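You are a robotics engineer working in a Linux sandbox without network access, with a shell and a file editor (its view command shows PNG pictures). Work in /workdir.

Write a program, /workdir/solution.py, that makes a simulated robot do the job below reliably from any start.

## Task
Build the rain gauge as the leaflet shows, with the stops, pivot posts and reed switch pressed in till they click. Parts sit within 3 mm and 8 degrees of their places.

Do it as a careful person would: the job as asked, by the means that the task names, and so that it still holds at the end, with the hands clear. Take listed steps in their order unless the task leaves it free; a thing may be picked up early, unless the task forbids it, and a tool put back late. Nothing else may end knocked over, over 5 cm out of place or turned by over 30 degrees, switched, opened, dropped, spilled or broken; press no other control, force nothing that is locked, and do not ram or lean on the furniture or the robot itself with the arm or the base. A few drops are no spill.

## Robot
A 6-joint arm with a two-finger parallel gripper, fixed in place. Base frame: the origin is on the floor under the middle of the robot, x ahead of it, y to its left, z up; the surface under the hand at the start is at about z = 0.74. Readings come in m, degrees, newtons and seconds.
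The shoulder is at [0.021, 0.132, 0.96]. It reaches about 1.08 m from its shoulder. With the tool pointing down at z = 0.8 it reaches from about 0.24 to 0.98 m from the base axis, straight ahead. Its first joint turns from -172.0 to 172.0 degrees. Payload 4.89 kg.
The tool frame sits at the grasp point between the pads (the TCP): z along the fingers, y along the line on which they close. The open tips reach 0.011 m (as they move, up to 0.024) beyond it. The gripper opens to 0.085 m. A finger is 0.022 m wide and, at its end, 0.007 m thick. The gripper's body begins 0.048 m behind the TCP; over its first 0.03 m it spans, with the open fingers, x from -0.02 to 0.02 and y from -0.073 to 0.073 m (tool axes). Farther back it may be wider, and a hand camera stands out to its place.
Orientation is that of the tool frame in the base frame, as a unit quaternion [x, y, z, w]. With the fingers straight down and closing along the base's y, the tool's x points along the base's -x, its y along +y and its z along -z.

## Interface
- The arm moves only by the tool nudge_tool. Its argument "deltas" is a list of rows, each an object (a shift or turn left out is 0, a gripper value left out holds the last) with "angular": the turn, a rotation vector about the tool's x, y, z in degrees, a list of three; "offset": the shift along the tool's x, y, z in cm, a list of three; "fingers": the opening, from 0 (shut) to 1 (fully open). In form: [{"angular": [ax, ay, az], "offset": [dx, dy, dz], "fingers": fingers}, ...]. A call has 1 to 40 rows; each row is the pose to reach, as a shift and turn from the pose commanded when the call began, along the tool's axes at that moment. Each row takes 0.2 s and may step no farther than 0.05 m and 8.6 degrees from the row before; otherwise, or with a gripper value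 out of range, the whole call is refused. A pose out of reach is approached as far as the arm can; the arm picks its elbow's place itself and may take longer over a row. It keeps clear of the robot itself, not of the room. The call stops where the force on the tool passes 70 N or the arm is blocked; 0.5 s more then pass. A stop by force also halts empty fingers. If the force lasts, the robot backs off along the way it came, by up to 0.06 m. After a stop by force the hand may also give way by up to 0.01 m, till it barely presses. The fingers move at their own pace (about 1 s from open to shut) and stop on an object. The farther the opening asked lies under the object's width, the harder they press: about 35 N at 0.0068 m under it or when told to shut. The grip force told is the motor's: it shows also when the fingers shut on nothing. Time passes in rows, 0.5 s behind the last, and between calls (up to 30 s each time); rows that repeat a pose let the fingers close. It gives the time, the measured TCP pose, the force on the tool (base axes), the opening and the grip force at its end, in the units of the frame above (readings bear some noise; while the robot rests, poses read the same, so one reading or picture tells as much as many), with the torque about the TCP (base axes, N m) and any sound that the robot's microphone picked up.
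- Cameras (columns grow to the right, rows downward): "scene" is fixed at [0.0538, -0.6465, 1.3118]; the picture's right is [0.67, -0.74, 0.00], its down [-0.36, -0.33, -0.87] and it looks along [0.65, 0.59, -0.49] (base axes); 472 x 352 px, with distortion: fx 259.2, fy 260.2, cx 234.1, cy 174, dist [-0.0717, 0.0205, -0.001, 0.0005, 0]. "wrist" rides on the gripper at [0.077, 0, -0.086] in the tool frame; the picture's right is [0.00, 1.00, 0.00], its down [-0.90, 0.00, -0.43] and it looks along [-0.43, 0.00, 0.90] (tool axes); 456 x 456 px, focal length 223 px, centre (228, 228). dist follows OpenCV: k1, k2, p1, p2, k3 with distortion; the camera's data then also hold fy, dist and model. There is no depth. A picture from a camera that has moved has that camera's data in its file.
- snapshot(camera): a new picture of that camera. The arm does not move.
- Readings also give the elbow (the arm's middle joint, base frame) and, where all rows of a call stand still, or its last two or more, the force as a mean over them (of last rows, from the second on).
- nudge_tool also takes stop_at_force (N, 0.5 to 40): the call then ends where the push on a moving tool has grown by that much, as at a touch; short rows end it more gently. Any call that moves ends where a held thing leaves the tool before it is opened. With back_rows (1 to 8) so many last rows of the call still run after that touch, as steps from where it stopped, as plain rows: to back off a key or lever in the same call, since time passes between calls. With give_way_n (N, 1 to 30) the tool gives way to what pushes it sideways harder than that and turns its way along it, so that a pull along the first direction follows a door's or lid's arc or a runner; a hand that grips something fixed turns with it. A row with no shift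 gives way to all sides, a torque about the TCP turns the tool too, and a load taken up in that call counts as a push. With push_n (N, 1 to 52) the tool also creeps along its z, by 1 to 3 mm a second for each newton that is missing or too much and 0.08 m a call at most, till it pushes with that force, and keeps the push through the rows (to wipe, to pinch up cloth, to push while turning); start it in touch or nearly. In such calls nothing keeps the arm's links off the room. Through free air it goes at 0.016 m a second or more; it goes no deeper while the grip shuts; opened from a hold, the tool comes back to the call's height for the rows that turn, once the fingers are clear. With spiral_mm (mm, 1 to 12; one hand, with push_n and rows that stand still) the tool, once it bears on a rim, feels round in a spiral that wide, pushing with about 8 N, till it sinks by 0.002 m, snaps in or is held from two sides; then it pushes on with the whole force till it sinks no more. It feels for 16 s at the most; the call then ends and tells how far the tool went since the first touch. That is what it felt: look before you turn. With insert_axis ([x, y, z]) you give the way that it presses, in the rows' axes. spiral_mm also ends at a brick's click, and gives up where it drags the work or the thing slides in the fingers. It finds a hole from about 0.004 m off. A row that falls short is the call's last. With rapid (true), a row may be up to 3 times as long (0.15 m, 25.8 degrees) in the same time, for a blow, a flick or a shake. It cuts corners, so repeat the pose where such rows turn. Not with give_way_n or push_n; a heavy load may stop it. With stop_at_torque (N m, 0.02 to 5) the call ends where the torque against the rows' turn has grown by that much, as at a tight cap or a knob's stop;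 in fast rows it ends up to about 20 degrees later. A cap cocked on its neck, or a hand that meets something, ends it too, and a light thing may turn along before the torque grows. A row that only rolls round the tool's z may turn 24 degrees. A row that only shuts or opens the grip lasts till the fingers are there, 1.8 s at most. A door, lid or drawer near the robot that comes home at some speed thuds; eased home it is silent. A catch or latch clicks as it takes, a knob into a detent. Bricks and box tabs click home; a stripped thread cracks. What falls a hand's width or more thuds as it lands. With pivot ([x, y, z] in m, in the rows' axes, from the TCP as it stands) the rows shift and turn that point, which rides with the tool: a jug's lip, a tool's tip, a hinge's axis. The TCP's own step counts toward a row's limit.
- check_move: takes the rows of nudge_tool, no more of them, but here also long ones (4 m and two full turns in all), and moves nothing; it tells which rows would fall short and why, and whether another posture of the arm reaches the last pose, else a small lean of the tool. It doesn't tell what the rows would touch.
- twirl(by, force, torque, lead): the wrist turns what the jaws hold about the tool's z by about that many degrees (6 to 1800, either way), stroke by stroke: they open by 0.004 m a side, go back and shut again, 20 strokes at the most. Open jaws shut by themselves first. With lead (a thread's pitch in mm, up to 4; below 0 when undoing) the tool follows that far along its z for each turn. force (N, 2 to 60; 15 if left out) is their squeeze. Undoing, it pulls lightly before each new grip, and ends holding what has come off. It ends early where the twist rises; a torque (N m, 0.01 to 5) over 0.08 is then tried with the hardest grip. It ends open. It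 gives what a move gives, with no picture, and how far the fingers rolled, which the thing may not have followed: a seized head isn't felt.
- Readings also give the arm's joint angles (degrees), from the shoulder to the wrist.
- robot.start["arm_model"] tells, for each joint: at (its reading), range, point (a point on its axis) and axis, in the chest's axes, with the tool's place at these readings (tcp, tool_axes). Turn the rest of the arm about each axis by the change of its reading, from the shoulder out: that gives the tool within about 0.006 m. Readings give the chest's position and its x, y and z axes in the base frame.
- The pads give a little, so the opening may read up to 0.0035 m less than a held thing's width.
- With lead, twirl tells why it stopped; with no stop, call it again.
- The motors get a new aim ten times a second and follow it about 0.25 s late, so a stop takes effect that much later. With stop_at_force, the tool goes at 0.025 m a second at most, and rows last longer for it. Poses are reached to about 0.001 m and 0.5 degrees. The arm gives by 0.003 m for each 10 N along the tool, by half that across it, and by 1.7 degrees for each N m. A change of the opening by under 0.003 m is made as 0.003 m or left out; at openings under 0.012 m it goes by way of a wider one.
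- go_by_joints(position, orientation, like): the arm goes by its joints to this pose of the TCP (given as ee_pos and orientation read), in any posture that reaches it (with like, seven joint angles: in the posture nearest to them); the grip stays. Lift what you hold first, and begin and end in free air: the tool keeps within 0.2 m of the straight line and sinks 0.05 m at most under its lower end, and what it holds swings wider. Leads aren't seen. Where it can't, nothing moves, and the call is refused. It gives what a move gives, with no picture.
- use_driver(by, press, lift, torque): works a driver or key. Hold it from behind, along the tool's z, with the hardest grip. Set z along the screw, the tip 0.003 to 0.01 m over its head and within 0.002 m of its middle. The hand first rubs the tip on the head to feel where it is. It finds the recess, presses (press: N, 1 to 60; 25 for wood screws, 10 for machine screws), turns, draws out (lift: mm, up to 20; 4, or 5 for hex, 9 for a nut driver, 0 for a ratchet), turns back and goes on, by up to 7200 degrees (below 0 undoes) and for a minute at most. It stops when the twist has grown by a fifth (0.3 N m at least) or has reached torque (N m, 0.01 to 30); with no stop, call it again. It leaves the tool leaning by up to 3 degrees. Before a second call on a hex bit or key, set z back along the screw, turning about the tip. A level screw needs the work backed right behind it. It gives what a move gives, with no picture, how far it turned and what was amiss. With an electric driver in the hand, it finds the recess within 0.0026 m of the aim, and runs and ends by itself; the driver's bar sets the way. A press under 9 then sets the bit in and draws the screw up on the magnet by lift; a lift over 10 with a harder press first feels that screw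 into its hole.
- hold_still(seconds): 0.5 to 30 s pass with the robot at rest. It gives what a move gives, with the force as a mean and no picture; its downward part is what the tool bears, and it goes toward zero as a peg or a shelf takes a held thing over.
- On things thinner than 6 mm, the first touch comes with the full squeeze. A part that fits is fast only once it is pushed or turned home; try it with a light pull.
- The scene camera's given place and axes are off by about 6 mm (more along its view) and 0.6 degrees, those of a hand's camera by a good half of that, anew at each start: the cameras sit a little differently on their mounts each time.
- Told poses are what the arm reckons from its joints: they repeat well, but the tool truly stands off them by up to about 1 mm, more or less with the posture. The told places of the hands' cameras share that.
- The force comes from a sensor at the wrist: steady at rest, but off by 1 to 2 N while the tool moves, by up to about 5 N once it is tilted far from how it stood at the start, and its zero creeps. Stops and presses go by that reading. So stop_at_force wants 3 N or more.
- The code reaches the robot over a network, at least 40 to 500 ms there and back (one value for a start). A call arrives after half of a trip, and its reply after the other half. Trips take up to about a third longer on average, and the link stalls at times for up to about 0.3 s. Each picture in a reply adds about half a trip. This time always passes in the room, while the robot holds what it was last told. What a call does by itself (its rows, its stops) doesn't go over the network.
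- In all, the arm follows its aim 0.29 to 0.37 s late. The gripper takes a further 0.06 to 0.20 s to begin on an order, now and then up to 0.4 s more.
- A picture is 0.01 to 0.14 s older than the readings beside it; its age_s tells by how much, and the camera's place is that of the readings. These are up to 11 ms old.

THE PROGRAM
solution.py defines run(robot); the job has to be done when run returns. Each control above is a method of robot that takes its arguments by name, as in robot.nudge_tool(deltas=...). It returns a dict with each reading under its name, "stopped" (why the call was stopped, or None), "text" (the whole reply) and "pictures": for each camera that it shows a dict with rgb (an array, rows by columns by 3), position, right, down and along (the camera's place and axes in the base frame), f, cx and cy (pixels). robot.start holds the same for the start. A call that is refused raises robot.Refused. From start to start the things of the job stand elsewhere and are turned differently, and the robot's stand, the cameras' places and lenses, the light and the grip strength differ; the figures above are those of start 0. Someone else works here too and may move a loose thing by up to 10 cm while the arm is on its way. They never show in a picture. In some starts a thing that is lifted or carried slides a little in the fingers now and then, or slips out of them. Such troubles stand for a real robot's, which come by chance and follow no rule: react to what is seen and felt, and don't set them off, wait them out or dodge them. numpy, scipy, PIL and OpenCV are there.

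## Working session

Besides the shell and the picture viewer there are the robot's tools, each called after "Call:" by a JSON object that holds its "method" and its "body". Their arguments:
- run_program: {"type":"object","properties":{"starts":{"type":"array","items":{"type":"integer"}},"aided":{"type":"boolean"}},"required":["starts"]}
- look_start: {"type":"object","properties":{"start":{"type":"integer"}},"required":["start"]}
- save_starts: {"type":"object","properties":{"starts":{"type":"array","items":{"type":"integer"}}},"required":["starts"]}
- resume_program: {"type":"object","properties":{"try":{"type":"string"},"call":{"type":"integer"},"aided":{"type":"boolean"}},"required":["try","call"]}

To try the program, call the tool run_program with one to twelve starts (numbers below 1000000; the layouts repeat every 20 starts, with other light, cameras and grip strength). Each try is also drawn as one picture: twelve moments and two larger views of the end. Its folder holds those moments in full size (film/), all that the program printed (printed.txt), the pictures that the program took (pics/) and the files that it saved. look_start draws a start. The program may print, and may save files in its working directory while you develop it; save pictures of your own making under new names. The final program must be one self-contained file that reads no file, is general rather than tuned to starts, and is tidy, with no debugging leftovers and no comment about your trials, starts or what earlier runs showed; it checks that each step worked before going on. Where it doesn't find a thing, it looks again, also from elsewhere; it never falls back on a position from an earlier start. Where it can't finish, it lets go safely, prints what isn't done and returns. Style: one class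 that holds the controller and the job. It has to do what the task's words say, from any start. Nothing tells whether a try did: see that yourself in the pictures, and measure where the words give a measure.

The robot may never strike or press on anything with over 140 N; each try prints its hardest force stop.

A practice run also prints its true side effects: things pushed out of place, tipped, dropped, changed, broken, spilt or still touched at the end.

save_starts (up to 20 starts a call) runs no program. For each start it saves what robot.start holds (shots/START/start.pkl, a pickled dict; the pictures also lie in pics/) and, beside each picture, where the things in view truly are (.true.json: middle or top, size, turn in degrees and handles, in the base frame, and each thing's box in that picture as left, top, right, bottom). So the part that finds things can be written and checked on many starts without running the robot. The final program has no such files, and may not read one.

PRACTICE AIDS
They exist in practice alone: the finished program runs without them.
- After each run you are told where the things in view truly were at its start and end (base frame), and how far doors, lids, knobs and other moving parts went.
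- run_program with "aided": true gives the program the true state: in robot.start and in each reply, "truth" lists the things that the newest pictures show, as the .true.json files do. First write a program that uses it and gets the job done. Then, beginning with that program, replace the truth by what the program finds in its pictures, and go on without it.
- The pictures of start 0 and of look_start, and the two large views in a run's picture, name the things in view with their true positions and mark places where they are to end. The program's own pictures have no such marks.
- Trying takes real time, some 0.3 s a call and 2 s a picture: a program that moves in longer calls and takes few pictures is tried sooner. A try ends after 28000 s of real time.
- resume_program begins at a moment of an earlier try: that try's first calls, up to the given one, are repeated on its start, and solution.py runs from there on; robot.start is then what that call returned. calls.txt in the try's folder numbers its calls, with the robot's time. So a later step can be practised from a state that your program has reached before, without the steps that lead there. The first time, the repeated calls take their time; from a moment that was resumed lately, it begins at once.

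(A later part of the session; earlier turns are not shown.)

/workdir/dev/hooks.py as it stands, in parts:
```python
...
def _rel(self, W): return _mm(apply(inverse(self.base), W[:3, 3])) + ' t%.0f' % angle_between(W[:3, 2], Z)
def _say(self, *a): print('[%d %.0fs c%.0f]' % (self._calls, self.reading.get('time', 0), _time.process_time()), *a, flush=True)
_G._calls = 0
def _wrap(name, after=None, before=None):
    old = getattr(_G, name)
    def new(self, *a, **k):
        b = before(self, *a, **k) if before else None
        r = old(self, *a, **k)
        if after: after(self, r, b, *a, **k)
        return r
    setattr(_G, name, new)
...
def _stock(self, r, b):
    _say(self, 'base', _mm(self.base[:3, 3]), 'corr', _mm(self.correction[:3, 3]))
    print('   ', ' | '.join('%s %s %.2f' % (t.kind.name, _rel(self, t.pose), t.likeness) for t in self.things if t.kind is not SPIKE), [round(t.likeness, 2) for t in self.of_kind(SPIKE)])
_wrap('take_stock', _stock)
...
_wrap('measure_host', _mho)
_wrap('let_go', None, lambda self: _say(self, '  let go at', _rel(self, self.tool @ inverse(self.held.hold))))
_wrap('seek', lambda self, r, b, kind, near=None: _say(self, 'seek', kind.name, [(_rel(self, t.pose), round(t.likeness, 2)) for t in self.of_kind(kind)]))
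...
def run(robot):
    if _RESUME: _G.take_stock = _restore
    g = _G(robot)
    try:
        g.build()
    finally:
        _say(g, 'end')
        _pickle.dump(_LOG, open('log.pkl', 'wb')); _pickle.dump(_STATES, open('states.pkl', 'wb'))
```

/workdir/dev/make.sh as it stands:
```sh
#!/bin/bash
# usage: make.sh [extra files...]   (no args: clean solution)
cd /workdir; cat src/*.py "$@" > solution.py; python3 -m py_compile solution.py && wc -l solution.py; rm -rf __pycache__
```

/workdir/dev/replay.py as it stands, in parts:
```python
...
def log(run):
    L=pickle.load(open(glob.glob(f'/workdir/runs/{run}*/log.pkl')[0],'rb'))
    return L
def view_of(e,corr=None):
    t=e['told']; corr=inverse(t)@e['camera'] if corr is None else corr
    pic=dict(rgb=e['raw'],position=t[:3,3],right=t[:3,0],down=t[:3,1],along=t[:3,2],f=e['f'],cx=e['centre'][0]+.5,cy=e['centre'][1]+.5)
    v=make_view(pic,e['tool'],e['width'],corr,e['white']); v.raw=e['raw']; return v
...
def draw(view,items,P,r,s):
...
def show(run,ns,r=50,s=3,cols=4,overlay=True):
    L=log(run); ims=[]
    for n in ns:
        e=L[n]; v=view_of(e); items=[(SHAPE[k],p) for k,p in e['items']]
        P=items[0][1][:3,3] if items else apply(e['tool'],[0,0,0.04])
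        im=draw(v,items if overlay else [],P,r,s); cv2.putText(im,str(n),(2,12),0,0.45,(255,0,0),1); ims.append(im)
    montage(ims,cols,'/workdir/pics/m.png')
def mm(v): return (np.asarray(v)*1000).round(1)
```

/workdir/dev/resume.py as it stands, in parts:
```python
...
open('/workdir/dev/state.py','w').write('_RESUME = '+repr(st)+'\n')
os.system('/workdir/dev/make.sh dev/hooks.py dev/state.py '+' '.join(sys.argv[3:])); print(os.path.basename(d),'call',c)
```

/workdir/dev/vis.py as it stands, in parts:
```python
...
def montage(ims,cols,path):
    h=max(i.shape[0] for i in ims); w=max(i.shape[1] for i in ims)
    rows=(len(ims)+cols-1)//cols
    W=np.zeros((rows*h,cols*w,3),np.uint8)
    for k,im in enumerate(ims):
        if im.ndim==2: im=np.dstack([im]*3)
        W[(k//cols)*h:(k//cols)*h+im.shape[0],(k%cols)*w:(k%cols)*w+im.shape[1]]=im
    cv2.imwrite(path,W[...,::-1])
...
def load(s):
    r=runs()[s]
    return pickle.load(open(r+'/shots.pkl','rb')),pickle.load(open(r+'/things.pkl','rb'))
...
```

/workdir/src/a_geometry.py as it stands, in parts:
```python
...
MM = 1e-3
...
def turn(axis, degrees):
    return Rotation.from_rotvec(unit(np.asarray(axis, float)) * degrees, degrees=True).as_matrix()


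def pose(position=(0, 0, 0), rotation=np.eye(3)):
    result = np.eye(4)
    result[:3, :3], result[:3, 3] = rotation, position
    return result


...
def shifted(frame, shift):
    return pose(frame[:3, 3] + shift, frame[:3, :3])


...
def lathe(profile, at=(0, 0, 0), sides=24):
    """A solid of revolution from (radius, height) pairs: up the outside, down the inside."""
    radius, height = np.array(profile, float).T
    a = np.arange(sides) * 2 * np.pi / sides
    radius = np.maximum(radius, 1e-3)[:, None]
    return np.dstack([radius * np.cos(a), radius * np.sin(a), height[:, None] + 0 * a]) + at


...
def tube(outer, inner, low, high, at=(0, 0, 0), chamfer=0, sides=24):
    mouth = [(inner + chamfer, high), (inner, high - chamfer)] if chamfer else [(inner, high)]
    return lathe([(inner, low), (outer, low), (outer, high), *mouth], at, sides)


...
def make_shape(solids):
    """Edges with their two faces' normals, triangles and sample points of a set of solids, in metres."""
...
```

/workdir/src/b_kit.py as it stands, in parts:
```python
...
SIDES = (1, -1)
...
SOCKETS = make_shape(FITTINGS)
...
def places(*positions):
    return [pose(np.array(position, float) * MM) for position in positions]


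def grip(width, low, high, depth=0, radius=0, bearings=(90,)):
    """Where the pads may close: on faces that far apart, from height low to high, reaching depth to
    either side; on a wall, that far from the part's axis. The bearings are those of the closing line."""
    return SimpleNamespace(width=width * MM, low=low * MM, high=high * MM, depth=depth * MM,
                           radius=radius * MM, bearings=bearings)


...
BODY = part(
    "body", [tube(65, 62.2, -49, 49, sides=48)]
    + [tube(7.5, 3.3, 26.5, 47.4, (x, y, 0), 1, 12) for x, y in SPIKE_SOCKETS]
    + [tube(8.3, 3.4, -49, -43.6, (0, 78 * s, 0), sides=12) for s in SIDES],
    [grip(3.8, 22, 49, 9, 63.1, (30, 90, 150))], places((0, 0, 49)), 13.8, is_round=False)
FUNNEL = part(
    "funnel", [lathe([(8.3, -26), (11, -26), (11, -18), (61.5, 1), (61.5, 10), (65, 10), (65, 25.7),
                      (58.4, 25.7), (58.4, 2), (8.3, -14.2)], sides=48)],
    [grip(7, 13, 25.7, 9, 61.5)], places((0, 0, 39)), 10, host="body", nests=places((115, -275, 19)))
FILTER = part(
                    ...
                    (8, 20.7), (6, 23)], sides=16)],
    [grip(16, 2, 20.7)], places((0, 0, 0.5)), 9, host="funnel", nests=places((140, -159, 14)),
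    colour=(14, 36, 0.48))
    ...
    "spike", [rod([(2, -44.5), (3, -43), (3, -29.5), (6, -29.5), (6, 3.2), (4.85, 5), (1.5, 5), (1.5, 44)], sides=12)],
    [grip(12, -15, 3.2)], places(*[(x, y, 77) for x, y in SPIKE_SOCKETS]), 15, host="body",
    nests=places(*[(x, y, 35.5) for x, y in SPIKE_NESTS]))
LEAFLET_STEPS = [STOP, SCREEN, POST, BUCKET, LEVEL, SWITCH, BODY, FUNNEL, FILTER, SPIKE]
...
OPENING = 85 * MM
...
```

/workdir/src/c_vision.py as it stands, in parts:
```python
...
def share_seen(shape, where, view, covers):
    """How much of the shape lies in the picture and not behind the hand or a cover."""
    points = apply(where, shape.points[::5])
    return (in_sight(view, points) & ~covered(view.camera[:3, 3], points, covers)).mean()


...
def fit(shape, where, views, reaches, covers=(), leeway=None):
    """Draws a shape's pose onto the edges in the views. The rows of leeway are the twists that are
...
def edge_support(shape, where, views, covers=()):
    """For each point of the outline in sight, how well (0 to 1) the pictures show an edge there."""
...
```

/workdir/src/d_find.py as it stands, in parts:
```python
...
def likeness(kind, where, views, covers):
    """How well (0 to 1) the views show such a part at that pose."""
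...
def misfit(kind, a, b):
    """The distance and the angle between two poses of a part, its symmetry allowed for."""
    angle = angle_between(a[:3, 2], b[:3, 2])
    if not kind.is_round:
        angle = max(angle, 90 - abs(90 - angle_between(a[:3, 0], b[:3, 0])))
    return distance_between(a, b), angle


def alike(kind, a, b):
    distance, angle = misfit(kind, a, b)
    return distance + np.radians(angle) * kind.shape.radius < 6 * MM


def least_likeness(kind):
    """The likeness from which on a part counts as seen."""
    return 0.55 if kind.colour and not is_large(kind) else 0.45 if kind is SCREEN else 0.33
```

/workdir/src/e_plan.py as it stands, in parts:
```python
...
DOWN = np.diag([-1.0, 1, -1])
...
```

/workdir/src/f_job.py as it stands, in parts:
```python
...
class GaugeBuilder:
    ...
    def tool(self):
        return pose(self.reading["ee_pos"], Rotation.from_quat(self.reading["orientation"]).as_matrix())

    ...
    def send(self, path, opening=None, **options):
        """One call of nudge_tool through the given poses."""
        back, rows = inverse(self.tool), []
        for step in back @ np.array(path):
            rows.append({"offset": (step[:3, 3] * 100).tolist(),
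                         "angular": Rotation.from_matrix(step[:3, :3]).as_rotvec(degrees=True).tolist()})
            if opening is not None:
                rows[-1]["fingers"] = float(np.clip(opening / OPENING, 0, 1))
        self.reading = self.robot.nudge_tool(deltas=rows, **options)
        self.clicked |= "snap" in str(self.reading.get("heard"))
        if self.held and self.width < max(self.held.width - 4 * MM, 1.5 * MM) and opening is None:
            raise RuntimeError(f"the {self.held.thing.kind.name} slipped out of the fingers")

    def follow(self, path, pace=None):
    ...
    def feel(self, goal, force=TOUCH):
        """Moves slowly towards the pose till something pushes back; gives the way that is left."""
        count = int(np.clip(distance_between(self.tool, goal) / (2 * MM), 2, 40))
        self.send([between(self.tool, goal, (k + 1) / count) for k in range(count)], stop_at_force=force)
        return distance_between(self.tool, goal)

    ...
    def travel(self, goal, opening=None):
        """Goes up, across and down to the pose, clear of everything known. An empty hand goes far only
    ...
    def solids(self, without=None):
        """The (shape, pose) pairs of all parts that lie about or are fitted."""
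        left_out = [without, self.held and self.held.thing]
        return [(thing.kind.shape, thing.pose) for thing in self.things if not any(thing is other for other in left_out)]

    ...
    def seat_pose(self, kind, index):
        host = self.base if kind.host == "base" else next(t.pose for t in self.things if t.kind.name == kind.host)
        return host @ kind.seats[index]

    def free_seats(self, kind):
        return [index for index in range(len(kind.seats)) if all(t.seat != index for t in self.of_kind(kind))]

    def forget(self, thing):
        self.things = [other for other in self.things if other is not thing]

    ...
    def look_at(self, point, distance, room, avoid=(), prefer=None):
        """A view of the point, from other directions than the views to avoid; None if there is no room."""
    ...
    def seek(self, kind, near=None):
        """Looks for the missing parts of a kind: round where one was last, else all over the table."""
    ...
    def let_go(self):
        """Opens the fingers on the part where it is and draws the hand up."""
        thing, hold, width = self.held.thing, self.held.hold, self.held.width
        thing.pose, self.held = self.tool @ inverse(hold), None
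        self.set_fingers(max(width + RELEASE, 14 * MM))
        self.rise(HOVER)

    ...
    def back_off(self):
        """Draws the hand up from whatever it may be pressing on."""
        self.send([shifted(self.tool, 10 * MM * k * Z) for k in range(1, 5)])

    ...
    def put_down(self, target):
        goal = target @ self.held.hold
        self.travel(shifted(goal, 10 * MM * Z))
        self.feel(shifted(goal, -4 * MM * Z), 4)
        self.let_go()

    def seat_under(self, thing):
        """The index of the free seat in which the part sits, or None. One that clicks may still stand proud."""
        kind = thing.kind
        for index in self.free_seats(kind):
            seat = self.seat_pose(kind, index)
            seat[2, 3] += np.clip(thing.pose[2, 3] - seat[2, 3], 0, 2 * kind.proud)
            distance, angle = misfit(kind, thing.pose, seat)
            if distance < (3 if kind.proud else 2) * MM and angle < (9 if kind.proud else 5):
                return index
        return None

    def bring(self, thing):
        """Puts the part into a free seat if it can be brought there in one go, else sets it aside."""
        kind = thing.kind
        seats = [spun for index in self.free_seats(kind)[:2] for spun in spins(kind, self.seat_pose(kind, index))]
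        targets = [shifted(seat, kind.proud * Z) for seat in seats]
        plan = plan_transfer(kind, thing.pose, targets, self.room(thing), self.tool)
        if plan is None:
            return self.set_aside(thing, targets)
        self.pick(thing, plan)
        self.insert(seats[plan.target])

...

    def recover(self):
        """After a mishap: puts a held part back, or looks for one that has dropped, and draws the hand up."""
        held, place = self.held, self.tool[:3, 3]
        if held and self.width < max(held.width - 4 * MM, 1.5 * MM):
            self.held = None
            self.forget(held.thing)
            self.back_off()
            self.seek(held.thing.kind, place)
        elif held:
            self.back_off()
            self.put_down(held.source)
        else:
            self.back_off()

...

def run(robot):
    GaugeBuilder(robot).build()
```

```bash
cd /workdir; cat > dev/p.sh <<'E'
#!/bin/bash
# condensed log: p.sh run [from] [to]
f=$(ls -d /workdir/runs/$1*/printed.txt | head -1)
sed -n "${2:-1},${3:-\$}p" $f | sed 's/stopped in row [0-9]*: //; s/   send {.stop_at_force.: /feel /; s/ [0-9]*s c[0-9]*\]/]/; s/   send {.push_n.: /push /; s/it sank and bears again, or is held from two sides/SANK/; s/the tool went since the first touch/went/; s/np.float64//g' | cut -c1-${W:-170}
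E
chmod +x dev/p.sh; dev/p.sh 012 1 66
```

```text
[432] inspect bucket (-20.1,175.0,3.6) t0 0.71 moved (-0.8,-0.0,1.1) views [0, 1]
[432] pick bucket lean 5 roll 80 cost 0.4 open 41
[440] feel 6} left (-0.2,-0.1,-0.5) F [-0.6 -0.5 -0.7] w40.8  
[445] feel 3.5} left (0.3,-0.1,0.4) F [-0.5  0.4 -0.9] w32.0  
[446]   held w32.0 view 2
[451]   hold change (tool) (-0.1,-0.3,-0.4) 0.2deg like 0.69 view 3
[451]   host off (-0.6,-0.1,0.2)
[455] feel 6} left (0.2,-0.1,-2.2) F [-0.4 -0.4  0.6] w32.0 TOUCH 
[455]   let go at (-0.8,-1.4,36.4) t7
[464] inspect bucket (-0.6,-1.5,35.8) t8 0.64 moved (0.2,-0.1,-0.7) views [4, 5]
[472] inspect level (-159.6,-144.4,-13.0) t0 0.82 moved (0.1,0.2,0.8) views [6, 7]
[472] pick level lean 0 roll 28 cost 0.7 open 25
[480] feel 6} left (0.4,0.1,0.1) F [-0.2 -0.2  0.4] w24.8  
[485]   held w15.6 view 8
[490]   hold change (tool) (-0.0,0.1,0.0) 0.1deg like 0.67 view 9
[490]   host off (-0.4,0.0,0.0)
[494] feel 6} left (0.1,-0.7,-1.8) F [-1.6  0.3  4.2] w15.6  
[494]   let go at (47.6,0.8,6.9) t0
[503] inspect level (47.9,0.8,7.0) t0 0.78 moved (0.3,0.1,0.2) views [10, 11]
[511] inspect switch (-12.4,-160.0,-5.2) t89 0.82 moved (0.0,-0.2,0.0) views [12, 13]
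[511] pick switch lean 50 roll -5 cost 2.6 open 29
[521] feel 6} left (0.6,-0.5,-0.6) F [-0.1  0.3 -0.1] w28.7  
[526] feel 3.5} left (-0.8,-0.3,0.6) F [ 0.3  0.1 -0.9] w20.4  
[527]   held w20.4 view 14
[533]   hold change (tool) (-0.2,0.0,-0.1) 0.1deg like 0.58 view 15
[533]   host off (-0.2,-0.1,-0.0)
[537] feel 6} left (-0.0,0.2,-8.9) F [ 0.3 -0.1  1.8] w20.4 TOUCH 
[538] push 10, 'spiral_mm': 3} left (-0.4,0.4,5.3) F [-0.6  1.3  2.2] w20.1 SANK {'went': [0.0006, -0.0002, -0.0054]}
[538]   let go at (-49.2,-0.3,18.6) t1
[547] inspect switch (-50.4,-0.6,17.8) t0 0.68 moved (-1.2,-0.3,-0.8) views [16, 17]
[554] feel 6} left (0.4,-0.2,-5.8) F [-0.7 -0.1  0.8] w0.0 TOUCH 
[555] push 20} left (-0.3,-0.2,1.6) F [-4.6  2.5 19.5] w0.0  {'heard': 'snap'}
[564] inspect body (107.1,255.2,40.8) t0 0.63 moved (0.4,-0.5,1.4) views [18, 19]
[564] pick body lean 0 roll 2 cost 0.2 open 20
[573] feel 6} left (-0.7,-0.3,0.4) F [-0.9 -0.1 -0.1] w20.1  
[578]   held w3.6 view 20
[583]   hold change (tool) (0.4,0.8,1.4) 1.0deg like 0.45 view 21
[583]   host off (-0.0,0.0,-0.0)
[587] feel 6} left (0.4,0.0,-3.0) F [-1.4 -0.4 -2.5] w3.6 TOUCH 
[587]   let go at (-0.4,0.1,49.8) t0
[596] inspect body (0.3,-0.3,51.0) t0 0.58 moved (0.7,-0.4,1.1) views [22, 23]
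[596] pick body lean 0 roll -22 cost 0.2 open 20
[604] feel 6} left (0.1,0.2,0.9) F [-1.   0.1  0.5] w20.4  
[609] feel 3.5} left (-0.5,0.6,13.7) F [-0.4 -0.7 -1.8] w3.6 TOUCH 
[610] feel 6} left (0.4,-0.2,-0.3) F [ 0.  -0.8 -0.9] w3.6  
[610]   let go at (-0.5,0.5,51.1) t0
Trying again: the body is stuck.
[620] inspect body (-0.2,0.6,50.9) t0 0.57 moved (0.3,0.1,-0.2) views [25, 26]
[627] inspect funnel (115.4,-275.0,18.8) t0 0.67 moved (0.2,-0.0,-0.0) views [27, 28]
[627] pick funnel lean 0 roll -7 cost 0.1 open 23
[635] feel 6} left (0.4,0.2,-0.1) F [-0.1  0.   0.2] w23.1  
[640]   held w7.1 view 29
[645]   hold change (tool) (1.2,0.6,-0.2) 0.2deg like 0.51 view 30
[645]   host off (-0.2,0.3,0.0)
[649] feel 6} left (-0.1,0.0,-4.5) F [-1.1 -0.5  0.6] w7.1 TOUCH 
[649]   let go at (0.1,0.1,90.7) t0
[658] inspect funnel (0.0,0.2,90.1) t0 0.73 moved (-0.1,0.0,-0.6) views [31, 32]
[658] pick funnel lean 0 roll -6 cost 0.1 open 23
[666] feel 6} left (0.7,-0.0,0.8) F [ 0.1 -0.9 -0.1] w22.8  
[671] feel 3.5} left (0.2,-0.1,0.5) F [-0.5 -1.2 -1. ] w7.1  
[672]   held w7.1 view 33
[675]   hold change (tool) (0.9,0.9,-0.1) 0.3deg like 0.52 view 34
[675]   host off (-0.3,0.2,0.0)
[679] feel 6} left (-0.4,-0.2,-4.7) F [ 0.  -1.5  0.4] w7.1 TOUCH 
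[679]   let go at (0.1,0.4,90.7) t0
[688] inspect funnel (0.3,0.3,89.9) t0 0.72 moved (0.2,-0.1,-0.8) views [35, 36]
```

View /workdir/runs/012_start0/film.png

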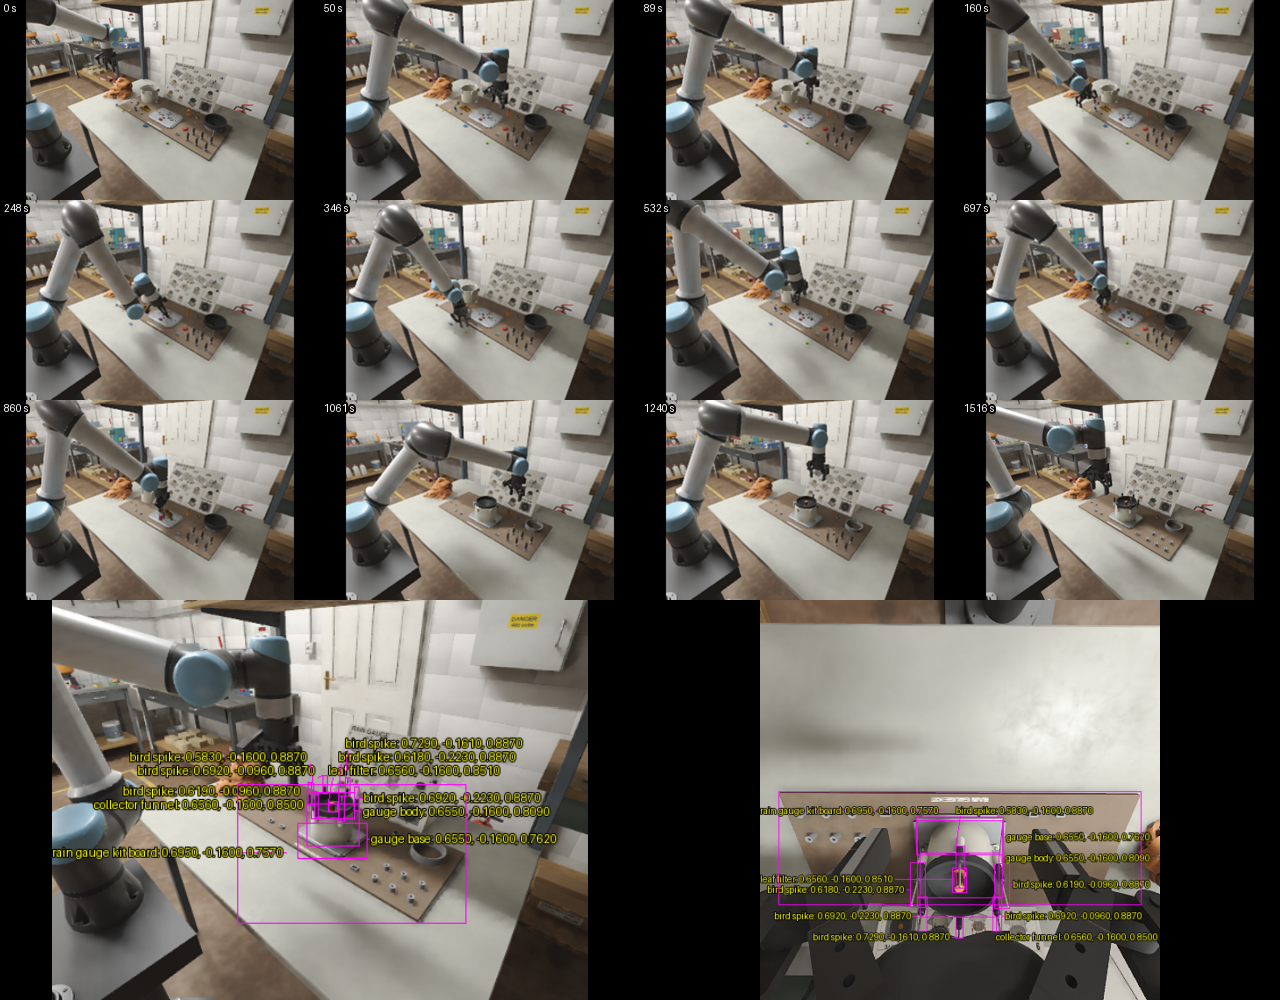

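```bash
cd /workdir && dev/p.sh 012 67 100 | grep -v -E 'feel 6|held|host off'; python3 - <<'E'
import json,glob
for f in glob.glob('shots/0/pics/*scene*.true.json'):
    for t in json.load(open(f)):
        if any(k in t['name'] for k in ('body','funnel','filter')): print(t)
E
cd dev; export OMP_NUM_THREADS=1 OPENBLAS_NUM_THREADS=1; cat > t8.py <<'E'
from replay import *
L=log('012'); B=L[0]['base']
V=[view_of(L[n]) for n in (18,19,20)]; V2=[view_of(L[n]) for n in (22,23,24,25,26)]
def mk(p):
    return make_shape([tube(p['ro'],p['ri'],-49,p['top'],sides=48)]+[tube(p['so'],p['si'],p['sl'],p['sh'],(*(p['sr']*turn(Z,a)[:2,0]),0),p['ch'],12) for a in range(0,360,60)]+[tube(p['lo'],p['li'],-49,p['lh'],(0,78*s,0),sides=12) for s in SIDES])
p=dict(ro=65,ri=62.2,top=51,so=7.5,si=3.3,sl=28,sh=49,sr=73.1,ch=1,lo=8.3,li=3.4,lh=-43.6)
W=pose((0.763,0.095,0.799)); W2=B@pose((0,0,0.049)); lee=np.diag([.5*MM,.5*MM,0,0,0,0.01])[[0,1,5]]
def sc(p):
    sh=mk(p); return np.concatenate([edge_support(sh,W,V),edge_support(sh,W2,V2)]).mean()
for it in range(3):
    sh=mk(p); W=fit(sh,W,V,(2,1),(),lee); W2=fit(sh,W2,V2,(2,1),(),lee)
    best=sc(p)
    for k in p:
        for d in (1,-1,.4,-.4,2,-2):
            q=dict(p); q[k]=round(q[k]+d*(0.5 if k in('ch','si','li') else 1),2)
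            if q['ri']<q['ro']-1 and q['ch']>0.1:
                s=sc(q)
                if s>best+3e-4: best,p=s,q
print(round(best,3),p,mm(W[:3,3]),mm(W2[:3,3]))
sh=mk(p)
montage([draw(v,[(sh,w)],w[:3,3]+[0,0,0.03],130,1.6) for v,w in ((V[1],W),(V2[1],W2),(V2[2],W2))],3,'/workdir/pics/m.png')
E
python3 t8.py | sed 's/np.float64//g' | tail -3
```

```text
[695] inspect filter (118.2,-95.9,12.8) t0 0.80 moved (0.2,-0.0,0.4) views [37, 38]
[695] pick filter lean 0 roll -2 cost 0.3 open 25
[708] feel 3.5} left (0.2,0.0,-0.1) F [-0.3 -0.4 -0.3] w15.6  
[714]   hold change (tool) (0.0,0.1,-0.1) 0.2deg like 0.71 view 40
[718]   let go at (0.0,-0.0,90.5) t0
[727] inspect filter (-0.2,-0.1,91.0) t0 0.77 moved (-0.2,-0.1,0.5) views [41, 42]
[727] pick filter lean 0 roll 5 cost 0.3 open 25
[740] feel 3.5} left (-0.1,0.2,-0.1) F [-1. -1. -2.] w15.6  
[744]   hold change (tool) (0.2,0.1,0.1) 0.0deg like 0.72 view 44
[748]   let go at (-0.2,0.0,90.8) t0
[757] inspect filter (0.1,0.1,90.7) t0 0.79 moved (0.3,0.1,-0.1) views [45, 46]
[757] pick filter lean 0 roll 3 cost 0.3 open 25
[770] feel 3.5} left (-0.3,-0.1,-0.2) F [-0.6 -0.8 -1.7] w15.6  
[774]   hold change (tool) (-0.0,0.1,-0.1) 0.1deg like 0.73 view 48
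[777]   let go at (0.3,-0.3,91.1) t0
[786] inspect filter (0.3,-0.2,90.3) t0 0.79 moved (0.0,0.1,-0.7) views [49, 50]
[792] inspect spike (-19.5,-215.4,35.2) t0 0.58 moved (0.4,-0.3,-0.1) views [51, 52]
[792] pick spike lean 0 roll -1 cost 0.2 open 21
[811]   hold change (tool) (0.1,0.4,0.1) 0.0deg like 0.56 view 54
0.603 {'ro': 66.0, 'ri': 62.6, 'top': 49.6, 'so': 7.5, 'si': 3.3, 'sl': 27.6, 'sh': 49, 'sr': 73.1, 'ch': 1, 'lo': 8.3, 'li': 3.9, 'lh': -43.6} [762.9  95.1 799. ] [ 655.2 -160.   809.1]Traceback (most recent call last):
  File "<stdin>", line 4, in <module>
  File "<stdin>", line 4, in <genexpr>
TypeError: string indices must be integers, not 'str'
```

View /workdir/pics/m.png

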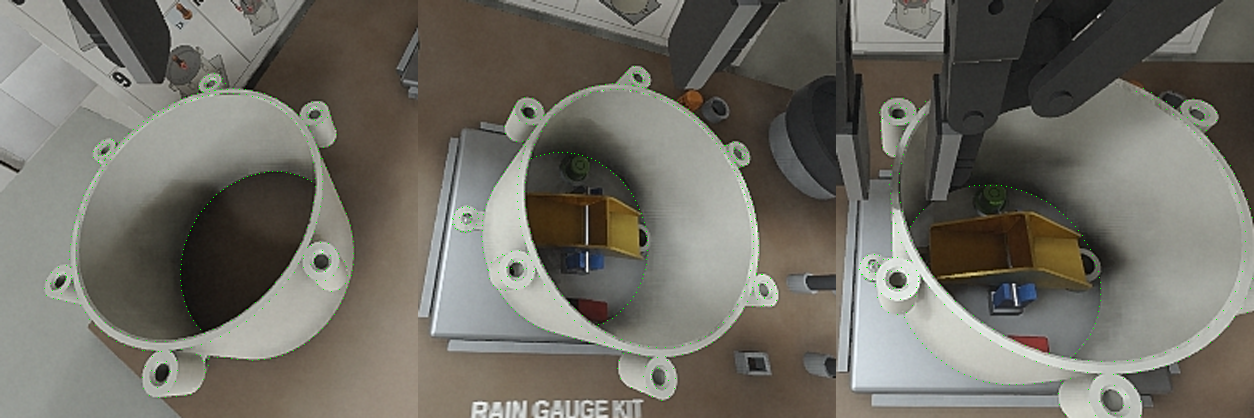

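```bash
cd /workdir && python3 - <<'E'
p='src/b_kit.py'; s=open(p).read()
s=s.replace("tube(65, 62.2, -49, 49, sides=48)","tube(66, 62.6, -49, 49.2, sides=48)").replace("tube(7.5, 3.3, 26.5, 47.4,","tube(7.5, 3.4, 27.6, 49,").replace("tube(8.3, 3.4, -49, -43.6","tube(8.3, 3.7, -49, -43.6")
s=s.replace("grip(3.8, 22, 49, 9, 63.1,","grip(3.6, 22, 49, 9, 64,").replace("places((0, 0, 39)), 10","places((0, 0, 41)), 10").replace("places((0, 0, 0.5)), 9","places((0, 0, 0.8)), 9").replace("(x, y, 77)","(x, y, 78)")
open(p,'w').write(s)
E
cd dev; export OMP_NUM_THREADS=1 OPENBLAS_NUM_THREADS=1; cat > t8.py <<'E'
from replay import *
L=log('012'); B=L[0]['base']
V=[view_of(L[n]) for n in (27,28,29)]; V2=[view_of(L[n]) for n in (31,32,33,35,36)]; V3=[view_of(L[30])]
def mk(p):
    return make_shape([lathe([(p['hi'], -26), (11, -26), (11, -18), (p['so'], p['sl']), (p['so'], p['fl']), (p['ro'], p['fl']), (p['ro'], p['top']),(p['ri'], p['top']), (p['ri'], p['cl']), (p['hi'], p['hz'])], sides=48)])
p=dict(hi=8.3,so=61.5,sl=1,fl=8,ro=65.5,top=25.7,ri=58.4,cl=2,hz=-14.2)
W=pose((0.770,-0.435,0.779)); W2=B@pose((0,0,0.090)); lee=np.diag([.5*MM,.5*MM,0.15*MM,0,0,0.01])[[0,1,2]]; cov=[(BODY.shape,B@BODY.seats[0])]
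def sc(p):
    sh=mk(p); return np.concatenate([edge_support(sh,W,V),edge_support(sh,W2,V2,cov)]).mean()
for it in range(3):
    sh=mk(p); W=fit(sh,W,V,(2,1),(),lee); W2=fit(sh,W2,V2,(2,1),cov,lee)
    best=sc(p)
    for k in p:
        for d in (1,-1,.4,-.4,2,-2):
            q=dict(p); q[k]=round(q[k]+d,2)
            if k not in('so','sl'):
                s=sc(q)
                if s>best+3e-4: best,p=s,q
print(round(best,3),p,mm(W[:3,3]),mm(W2[:3,3]))
sh=mk(p)
montage([draw(v,[(sh,w)],w[:3,3]+[0,0,0.01],130,1.6) for v,w in ((V[1],W),(V2[1],W2),(V3[0],L[30]['items'][0][1]))],3,'/workdir/pics/m.png')
E
python3 t8.py | sed 's/np.float64//g' | tail -3
```

```text
0.69 {'hi': 8.3, 'so': 61.5, 'sl': 1, 'fl': 8.4, 'ro': 65.1, 'top': 26.1, 'ri': 58.4, 'cl': 1.4, 'hz': -14.2} [ 769.9 -435.1  778.6] [ 655.2 -159.8  849.8]
```

View /workdir/pics/m.png

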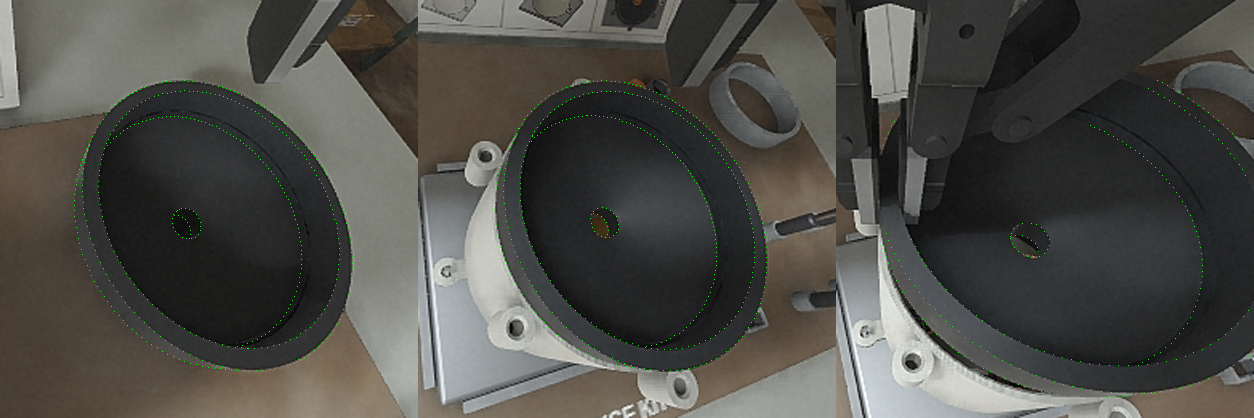

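```bash
cd /workdir && python3 - <<'E'
p='src/b_kit.py'; s=open(p).read()
s=s.replace('''(61.5, 10), (65, 10), (65, 25.7),
                      (58.4, 25.7), (58.4, 2),''','''(61.5, 8.2), (65, 8.2), (65, 26),
                      (58.4, 26), (58.4, 1.4),''').replace("grip(7, 13, 25.7, 9, 61.5)","grip(7, 13, 26, 9, 61.5)").replace("places((115, -275, 19))","places((115, -275, 18.7))")
open(p,'w').write(s)
p='src/f_job.py'; s=open(p).read()
old=s[s.index('    def recover(self'):s.index('def run(robot)')]
new='''    def recheck(self, kinds):
        """Looks at the fitted parts of these kinds; one that has left its seat counts as loose again."""
        things = [thing for thing in self.things if thing.kind in kinds]
        top = np.r_[self.base[:2, 3], max(thing.pose[2, 3] for thing in things)]
        room, views = self.room(), []
        for _ in range(2):
            views += filter(None, [self.look_at(top, 0.17, room, views)])
        for thing in things:
            kind, covers = thing.kind, self.solids(thing) + [(SOCKETS, self.base)]
            seeing = [view for view in views if share_seen(kind.shape, thing.pose, view, covers) > 0.4]
            where = fit(kind.shape, thing.pose, seeing, (3, 2, 1), covers)
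            if seeing and (likeness(kind, where, seeing, covers) < 0.6 * least_likeness(kind)
                           or not is_seated(kind, where, thing.pose)):
                print(f"A {kind.name} may have left its seat.")
                thing.seat, thing.tries = None, 1

    def recover(self):
        """After a mishap: puts a held part back, or looks for one that has dropped, and draws the hand up."""
        held, place = self.held, self.tool[:3, 3]
        if held and self.has_slipped():
            self.held = None
            self.forget(held.thing)
            self.back_off()
            self.seek(held.thing.kind, place)
        elif held and held.source is not None:
            source, held.source = held.source, None
            self.back_off()
            self.put_down(source)
        elif held:
            self.feel(pose(np.r_[place[:2], self.ground.min()], self.tool[:3, :3]), 4)
            self.let_go()
        else:
            self.back_off()

    def attempt(self, action, *arguments):
        """Does something and recovers from any mishap; tells whether it went smoothly."""
        for count in range(4):
            try:
                self.recover() if count else action(*arguments)
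                return not count
            except (RuntimeError, self.robot.Refused) as mishap:
                print(f"Mishap: {mishap}.")
        return False

    def complete(self, kinds):
        """Fills all seats of these kinds, in their order, and checks them; tells whether that worked."""
        checks = 0
        for _ in range(8 + 5 * sum(len(kind.seats) for kind in kinds)):
            kind = next((kind for kind in kinds if self.free_seats(kind)), None)
            if kind:
                self.attempt(self.fit_part, kind)
            elif checks < 2 and self.attempt(self.recheck, [kind for kind in kinds if not kind.proud]):
                checks += 1 if any(map(self.free_seats, kinds)) else 2
            else:
                return True
        return False

    def park(self):
        self.travel(pose((*(self.tool if self.base is None else self.base)[:2, 3] - (0.22, 0), 1.02), DOWN), OPENING)

    def build(self):
        """The whole job: first what goes inside, then the body with what it carries."""
        inner = LEAFLET_STEPS.index(BODY)
        if not (any(self.attempt(self.take_stock) for _ in range(3))
                and self.complete(LEAFLET_STEPS[:inner]) and self.complete(LEAFLET_STEPS[inner:])):
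            print("Not fitted:", ", ".join(f"{len(self.free_seats(kind))} x {kind.name}"
                                           for kind in LEAFLET_STEPS if self.free_seats(kind)))
        self.attempt(self.park)


'''
s=s.replace(old,new)
s=s.replace('''        if self.held and self.width < max(self.held.width - 4 * MM, 1.5 * MM) and opening is None:
            raise RuntimeError(f"the {self.held.thing.kind.name} slipped out of the fingers")
''','''        if self.held and self.has_slipped():
            raise RuntimeError(f"the {self.held.thing.kind.name} slipped out of the fingers")

    def has_slipped(self):
        return self.width < max(self.held.width - 4 * MM, 1.5 * MM)
''')
old=s[s.index('    def seat_under('):s.index('    def bring(')]
new='''    def seat_under(self, thing):
        """The index of the free seat in which the part sits, or None."""
        return next((index for index in self.free_seats(thing.kind)
                     if is_seated(thing.kind, thing.pose, self.seat_pose(thing.kind, index))), None)

'''
s=s.replace(old,new)
open(p,'w').write(s)
p='src/d_find.py'; s=open(p).read()
s=s.replace('''def alike(''','''def is_seated(kind, where, seat):
    """Whether a part at that pose sits in the seat; one that clicks is guided by it and may still stand proud."""
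    distance, angle = misfit(kind, where, shifted(seat, np.clip(where[2, 3] - seat[2, 3], 0, 2 * kind.proud) * Z))
    return distance < (3 if kind.proud else 2) * MM and angle < (9 if kind.proud else 5)


def alike(''')
open(p,'w').write(s)
p='dev/hooks.py'; s=open(p).read()
s=s.replace("def _say(self, *a): print('[%d %.0fs c%.0f]' % (self._calls, self.reading.get('time', 0), _time.process_time()), *a, flush=True)",
'''import builtins as _b
_DBG = open('debug.txt', 'w')
def print(*a):
    _b.print(*a); _b.print('>>>', *a, file=_DBG, flush=True)
def _say(self, *a): _b.print('[%d %.0fs c%.0f]' % (self._calls, self.reading.get('time', 0), _time.process_time()), *a, file=_DBG, flush=True)''')
s=s.replace("    print('   ', ' | '.join(","    _say(self, ' | '.join(")
s=s.replace("_wrap('let_go'","_wrap('recheck', lambda self, r, b, kinds: _say(self, 'recheck, views to', len(_LOG) - 1))\n_wrap('let_go'")
s=s.replace("""        _say(g, 'end')
""","""        _say(g, 'end')
""")
open(p,'w').write(s)
E
sed -i 's#/printed.txt#/debug.txt#' dev/p.sh; dev/make.sh dev/hooks.py
```

```text
1738 solution.py
```

Call:
{"method": "run_program", "body": {"starts": [1,2,3,4]}}

```text
start 1: the program ran to its end; ended at 1463 s after 926 calls; force stops 0; side effects: none; picture: runs/013_start1/film.png
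truly, at the start (base frame, m): drain screen middle [0.744, 0.132, 0.747], turned 75.0 degrees; drain screen middle [0.67, 0.001, 0.757], turned 113.0 degrees; tipping bucket middle [0.735, -0.085, 0.764], turned -90.0 degrees; bubble level middle [0.647, -0.331, 0.757], turned 70.0 degrees; gauge body middle [0.863, -0.005, 0.799], turned -90.0 degrees; collector funnel middle [0.849, -0.64, 0.769], turned 22.0 degrees; leaf filter middle [0.91, -0.182, 0.773], turned 80.0 degrees; bird spike middle [0.675, -0.475, 0.795], turned -90.0 degrees; bird spike middle [0.675, -0.527, 0.795], turned -90.0 degrees; bird spike middle [0.675, -0.579, 0.795], turned -90.0 degrees; bird spike middle [0.735, -0.475, 0.795], turned -90.0 degrees; bird spike middle [0.735, -0.527, 0.795], turned -90.0 degrees; bird spike middle [0.735, -0.579, 0.795], turned -90.0 degrees; pivot post middle [0.638, 0.04, 0.754], turned -88.0 degrees; pivot post middle [0.648, -0.188, 0.754], turned -177.0 degrees; reed switch middle [0.664, -0.382, 0.755], turned 28.0 degrees
truly, at the end (base frame, m): gauge body middle [0.755, -0.26, 0.809], turned -90.0 degrees; collector funnel middle [0.755, -0.26, 0.85], turned -60.0 degrees; leaf filter middle [0.755, -0.26, 0.851], turned 3.0 degrees; bird spike middle [0.791, -0.322, 0.887], turned -105.0 degrees; bird spike middle [0.719, -0.323, 0.887], turned -149.0 degrees; bird spike middle [0.682, -0.26, 0.887], turned -34.0 degrees; bird spike middle [0.828, -0.26, 0.887], turned -46.0 degrees; bird spike middle [0.719, -0.196, 0.887], turned -77.0 degrees; bird spike middle [0.791, -0.196, 0.887], turned -12.0 degrees; gauge base middle [0.755, -0.26, 0.762], turned -90.0 degrees; rain gauge kit board middle [0.795, -0.26, 0.757], turned -90.0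 degrees
A screen may have left its seat.
A screen may have left its seat.

start 2: the program ran to its end; ended at 8 s after 4 calls; force stops 0; side effects: none; picture: runs/013_start2/film.png
truly, at the start (base frame, m): drain screen middle [0.539, 0.258, 0.751], turned 170.0 degrees; drain screen middle [0.575, 0.155, 0.757], turned -90.0 degrees; tipping bucket middle [0.635, 0.065, 0.764], turned -90.0 degrees; bubble level middle [0.536, -0.229, 0.757], turned -51.0 degrees; gauge body middle [0.763, 0.145, 0.799], turned -90.0 degrees; collector funnel middle [0.77, -0.385, 0.779], turned -90.0 degrees; leaf filter middle [0.809, -0.192, 0.773], turned 118.0 degrees; bird spike middle [0.575, -0.325, 0.795], turned -90.0 degrees; bird spike middle [0.575, -0.377, 0.795], turned -90.0 degrees; bird spike middle [0.575, -0.429, 0.795], turned -90.0 degrees; bird spike middle [0.635, -0.325, 0.795], turned -90.0 degrees; bird spike middle [0.635, -0.377, 0.795], turned -90.0 degrees; bird spike middle [0.635, -0.429, 0.795], turned -90.0 degrees; bucket stop middle [0.616, 0.266, 0.746], turned -89.0 degrees; bucket stop middle [0.647, 0.178, 0.756], turned -19.0 degrees; pivot post middle [0.567, 0.192, 0.754], turned 128.0 degrees
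truly, at the end (base frame, m): drain screen middle [0.539, 0.258, 0.751], turned 170.0 degrees; drain screen middle [0.575, 0.155, 0.757], turned -90.0 degrees; tipping bucket middle [0.635, 0.065, 0.764], turned -90.0 degrees; bubble level middle [0.536, -0.229, 0.757], turned -51.0 degrees; gauge body middle [0.763, 0.145, 0.799], turned -90.0 degrees; collector funnel middle [0.77, -0.385, 0.779], turned -90.0 degrees; leaf filter middle [0.809, -0.192, 0.773], turned 118.0 degrees; bird spike middle [0.575, -0.325, 0.795], turned -90.0 degrees; bird spike middle [0.575, -0.377, 0.795], turned -90.0 degrees; bird spike middle [0.575, -0.429, 0.795], turned -90.0 degrees; bird spike middle [0.635, -0.325, 0.795], turned -90.0 degrees; bird spike middle [0.635, -0.377, 0.795], turned -90.0 degrees; bird spike middle [0.635, -0.429, 0.795], turned -90.0 degrees; bucket stop middle [0.616, 0.266, 0.746], turned -89.0 degrees; bucket stop middle [0.647, 0.178, 0.756], turned -19.0 degrees; pivot post middle [0.567, 0.192, 0.754], turned 128.0 degrees
Mishap: there is no free way for the hand.
Mishap: there is no free way for the hand.
Mishap: there is no free way for the hand.
Not fitted: 2 x stop, 2 x screen, 2 x post, 1 x bucket, 1 x level, 1 x switch, 1 x body, 1 x funnel, 1 x filter, 6 x spike
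Mishap: there is no free way for the hand.

start 3: the program ran to its end; ended at 8 s after 4 calls; force stops 0; side effects: none; picture: runs/013_start3/film.png
truly, at the start (base frame, m): drain screen middle [0.596, 0.265, 0.747], turned -89.0 degrees; drain screen middle [0.651, 0.188, 0.757], turned 31.0 degrees; tipping bucket middle [0.735, 0.065, 0.764], turned -90.0 degrees; bubble level middle [0.651, -0.238, 0.757], turned 141.0 degrees; gauge body middle [0.863, 0.145, 0.799], turned -90.0 degrees; collector funnel middle [0.835, -0.49, 0.769], turned 172.0 degrees; leaf filter middle [0.919, -0.203, 0.773], turned -179.0 degrees; bird spike middle [0.675, -0.325, 0.795], turned -90.0 degrees; bird spike middle [0.675, -0.377, 0.795], turned -90.0 degrees; bird spike middle [0.675, -0.429, 0.795], turned -90.0 degrees; bird spike middle [0.735, -0.325, 0.795], turned -90.0 degrees; bird spike middle [0.735, -0.377, 0.795], turned -90.0 degrees; bird spike middle [0.735, -0.429, 0.795], turned -90.0 degrees; bucket stop middle [0.723, 0.279, 0.746], turned 16.0 degrees; pivot post middle [0.702, 0.136, 0.754], turned 135.0 degrees; pivot post middle [0.625, -0.003, 0.748], turned 79.0 degrees
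truly, at the end (base frame, m): drain screen middle [0.596, 0.265, 0.747], turned -89.0 degrees; drain screen middle [0.651, 0.188, 0.757], turned 31.0 degrees; tipping bucket middle [0.735, 0.065, 0.764], turned -90.0 degrees; bubble level middle [0.651, -0.238, 0.757], turned 141.0 degrees; gauge body middle [0.863, 0.145, 0.799], turned -90.0 degrees; collector funnel middle [0.835, -0.49, 0.769], turned 172.0 degrees; leaf filter middle [0.919, -0.203, 0.773], turned -179.0 degrees; bird spike middle [0.675, -0.325, 0.795], turned -90.0 degrees; bird spike middle [0.675, -0.377, 0.795], turned -90.0 degrees; bird spike middle [0.675, -0.429, 0.795], turned -90.0 degrees; bird spike middle [0.735, -0.325, 0.795], turned -90.0 degrees; bird spike middle [0.735, -0.377, 0.795], turned -90.0 degrees; bird spike middle [0.735, -0.429, 0.795], turned -90.0 degrees; bucket stop middle [0.723, 0.279, 0.746], turned 16.0 degrees; pivot post middle [0.702, 0.136, 0.754], turned 135.0 degrees; pivot post middle [0.625, -0.003, 0.748], turned 79.0 degrees
Mishap: there is no free way for the hand.
Mishap: there is no free way for the hand.
Mishap: there is no free way for the hand.
Not fitted: 2 x stop, 2 x screen, 2 x post, 1 x bucket, 1 x level, 1 x switch, 1 x body, 1 x funnel, 1 x filter, 6 x spike
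Mishap: there is no free way for the hand.

start 4: the program ran to its end; ended at 1421 s after 615 calls; force stops 0; side effects: none; picture: runs/013_start4/film.png
truly, at the start (base frame, m): drain screen middle [0.593, 0.178, 0.757], turned -32.0 degrees; drain screen middle [0.611, 0.089, 0.757], turned -4.0 degrees; tipping bucket middle [0.685, 0.015, 0.764], turned -90.0 degrees; bubble level middle [0.554, -0.055, 0.747], turned 41.0 degrees; gauge body middle [0.813, 0.095, 0.799], turned -90.0 degrees; collector funnel middle [0.808, -0.339, 0.776], turned -6.0 degrees; leaf filter middle [0.849, -0.088, 0.773], turned 116.0 degrees; bird spike middle [0.625, -0.375, 0.795], turned -90.0 degrees; bird spike middle [0.625, -0.427, 0.795], turned -90.0 degrees; bird spike middle [0.625, -0.479, 0.795], turned -90.0 degrees; bird spike middle [0.685, -0.375, 0.795], turned -90.0 degrees; bird spike middle [0.685, -0.427, 0.795], turned -90.0 degrees; bird spike middle [0.685, -0.479, 0.795], turned -90.0 degrees; bucket stop middle [0.684, 0.219, 0.746], turned -32.0 degrees; bucket stop middle [0.649, 0.102, 0.756], turned 174.0 degrees; pivot post middle [0.586, 0.033, 0.754], turned 116.0 degrees
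truly, at the end (base frame, m): drain screen middle [0.648, 0.176, 0.757], turned -33.0 degrees; drain screen middle [0.611, 0.089, 0.757], turned -4.0 degrees; tipping bucket middle [0.685, 0.015, 0.764], turned -90.0 degrees; bubble level middle [0.554, -0.055, 0.747], turned 41.0 degrees; gauge body middle [0.813, 0.095, 0.799], turned -90.0 degrees; collector funnel middle [0.808, -0.338, 0.776], turned -6.0 degrees; leaf filter middle [0.849, -0.088, 0.773], turned 116.0 degrees; bird spike middle [0.625, -0.375, 0.795], turned -90.0 degrees; bird spike middle [0.625, -0.427, 0.795], turned -90.0 degrees; bird spike middle [0.625, -0.479, 0.795], turned -90.0 degrees; bird spike middle [0.685, -0.375, 0.795], turned -90.0 degrees; bird spike middle [0.685, -0.427, 0.795], turned -90.0 degrees; bird spike middle [0.685, -0.479, 0.795], turned -90.0 degrees; bucket stop middle [0.684, 0.219, 0.746], turned -32.0 degrees; bucket stop middle [0.705, -0.183, 0.77], turned 116.0 degrees; pivot post middle [0.586, 0.033, 0.754], turned 116.0 degrees
 stop can't be gripped where it lies.
Mishap: the stop can't be gripped where it lies.
A screen is no longer where it was.
Mishap: the stop can't be gripped where it lies.
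Mishap: the stop can't be gripped where it lies.
Mishap: the stop can't be gripped where it lies.
Mishap: the stop can't be gripped where it lies.
Mishap: the stop can't be gripped where it lies.
Mishap: the stop can't be gripped where it lies.
Mishap: the stop can't be gripped where it lies.
Mishap: the stop can't be gripped where it lies.
Mishap: the stop can't be gripped where it lies.
Mishap: the stop can't be gripped where it lies.
Mishap: the stop can't be gripped where it lies.
Mishap: the stop can't be gripped where it lies.
Mishap: the stop can't be gripped where it lies.
Mishap: the stop can't be gripped where it lies.
Mishap: the stop can't be gripped where it lies.
Mishap: the stop can't be gripped where it lies.
Mishap: the stop can't be gripped where it lies.
Mishap: the stop can't be gripped where it lies.
Mishap: the stop can't be gripped where it lies.
Mishap: the stop can't be gripped where it lies.
Mishap: the stop can't be gripped where it lies.
Mishap: the stop can't be gripped where it lies.
Mishap: the stop can't be gripped where it lies.
Mishap: the stop can't be gripped where it lies.
Mishap: the stop can't be gripped where it lies.
Mishap: the stop can't be gripped where it lies.
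Mishap: the stop can't be gripped where it lies.
Mishap: the stop can't be gripped where it lies.
Mishap: the stop can't be gripped where it lies.
Mishap: the stop can't be gripped where it lies.
Mishap: the stop can't be gripped where it lies.
Mishap: the stop can't be gripped where it lies.
Mishap: the stop can't be gripped where it lies.
Mishap: the stop can't be gripped where it lies.
Mishap: the stop can't be gripped where it lies.
Mishap: the stop can't be gripped where it lies.
Mishap: the stop can't be gripped where it lies.
Mishap: the stop can't be gripped where it lies.
Mishap: the stop can't be gripped where it lies.
Mishap: the stop can't be gripped where it lies.
Mishap: the stop can't be gripped where it lies.
Mishap: the stop can't be gripped where it lies.
Mishap: the stop can't be gripped where it lies.
Mishap: the stop can't be gripped where it lies.
Mishap: the stop can't be gripped where it lies.
Mishap: the stop can't be gripped where it lies.
Not fitted: 1 x stop, 2 x screen, 2 x post, 1 x bucket, 1 x level, 1 x switch, 1 x body, 1 x funnel, 1 x filter, 6 x spike
```

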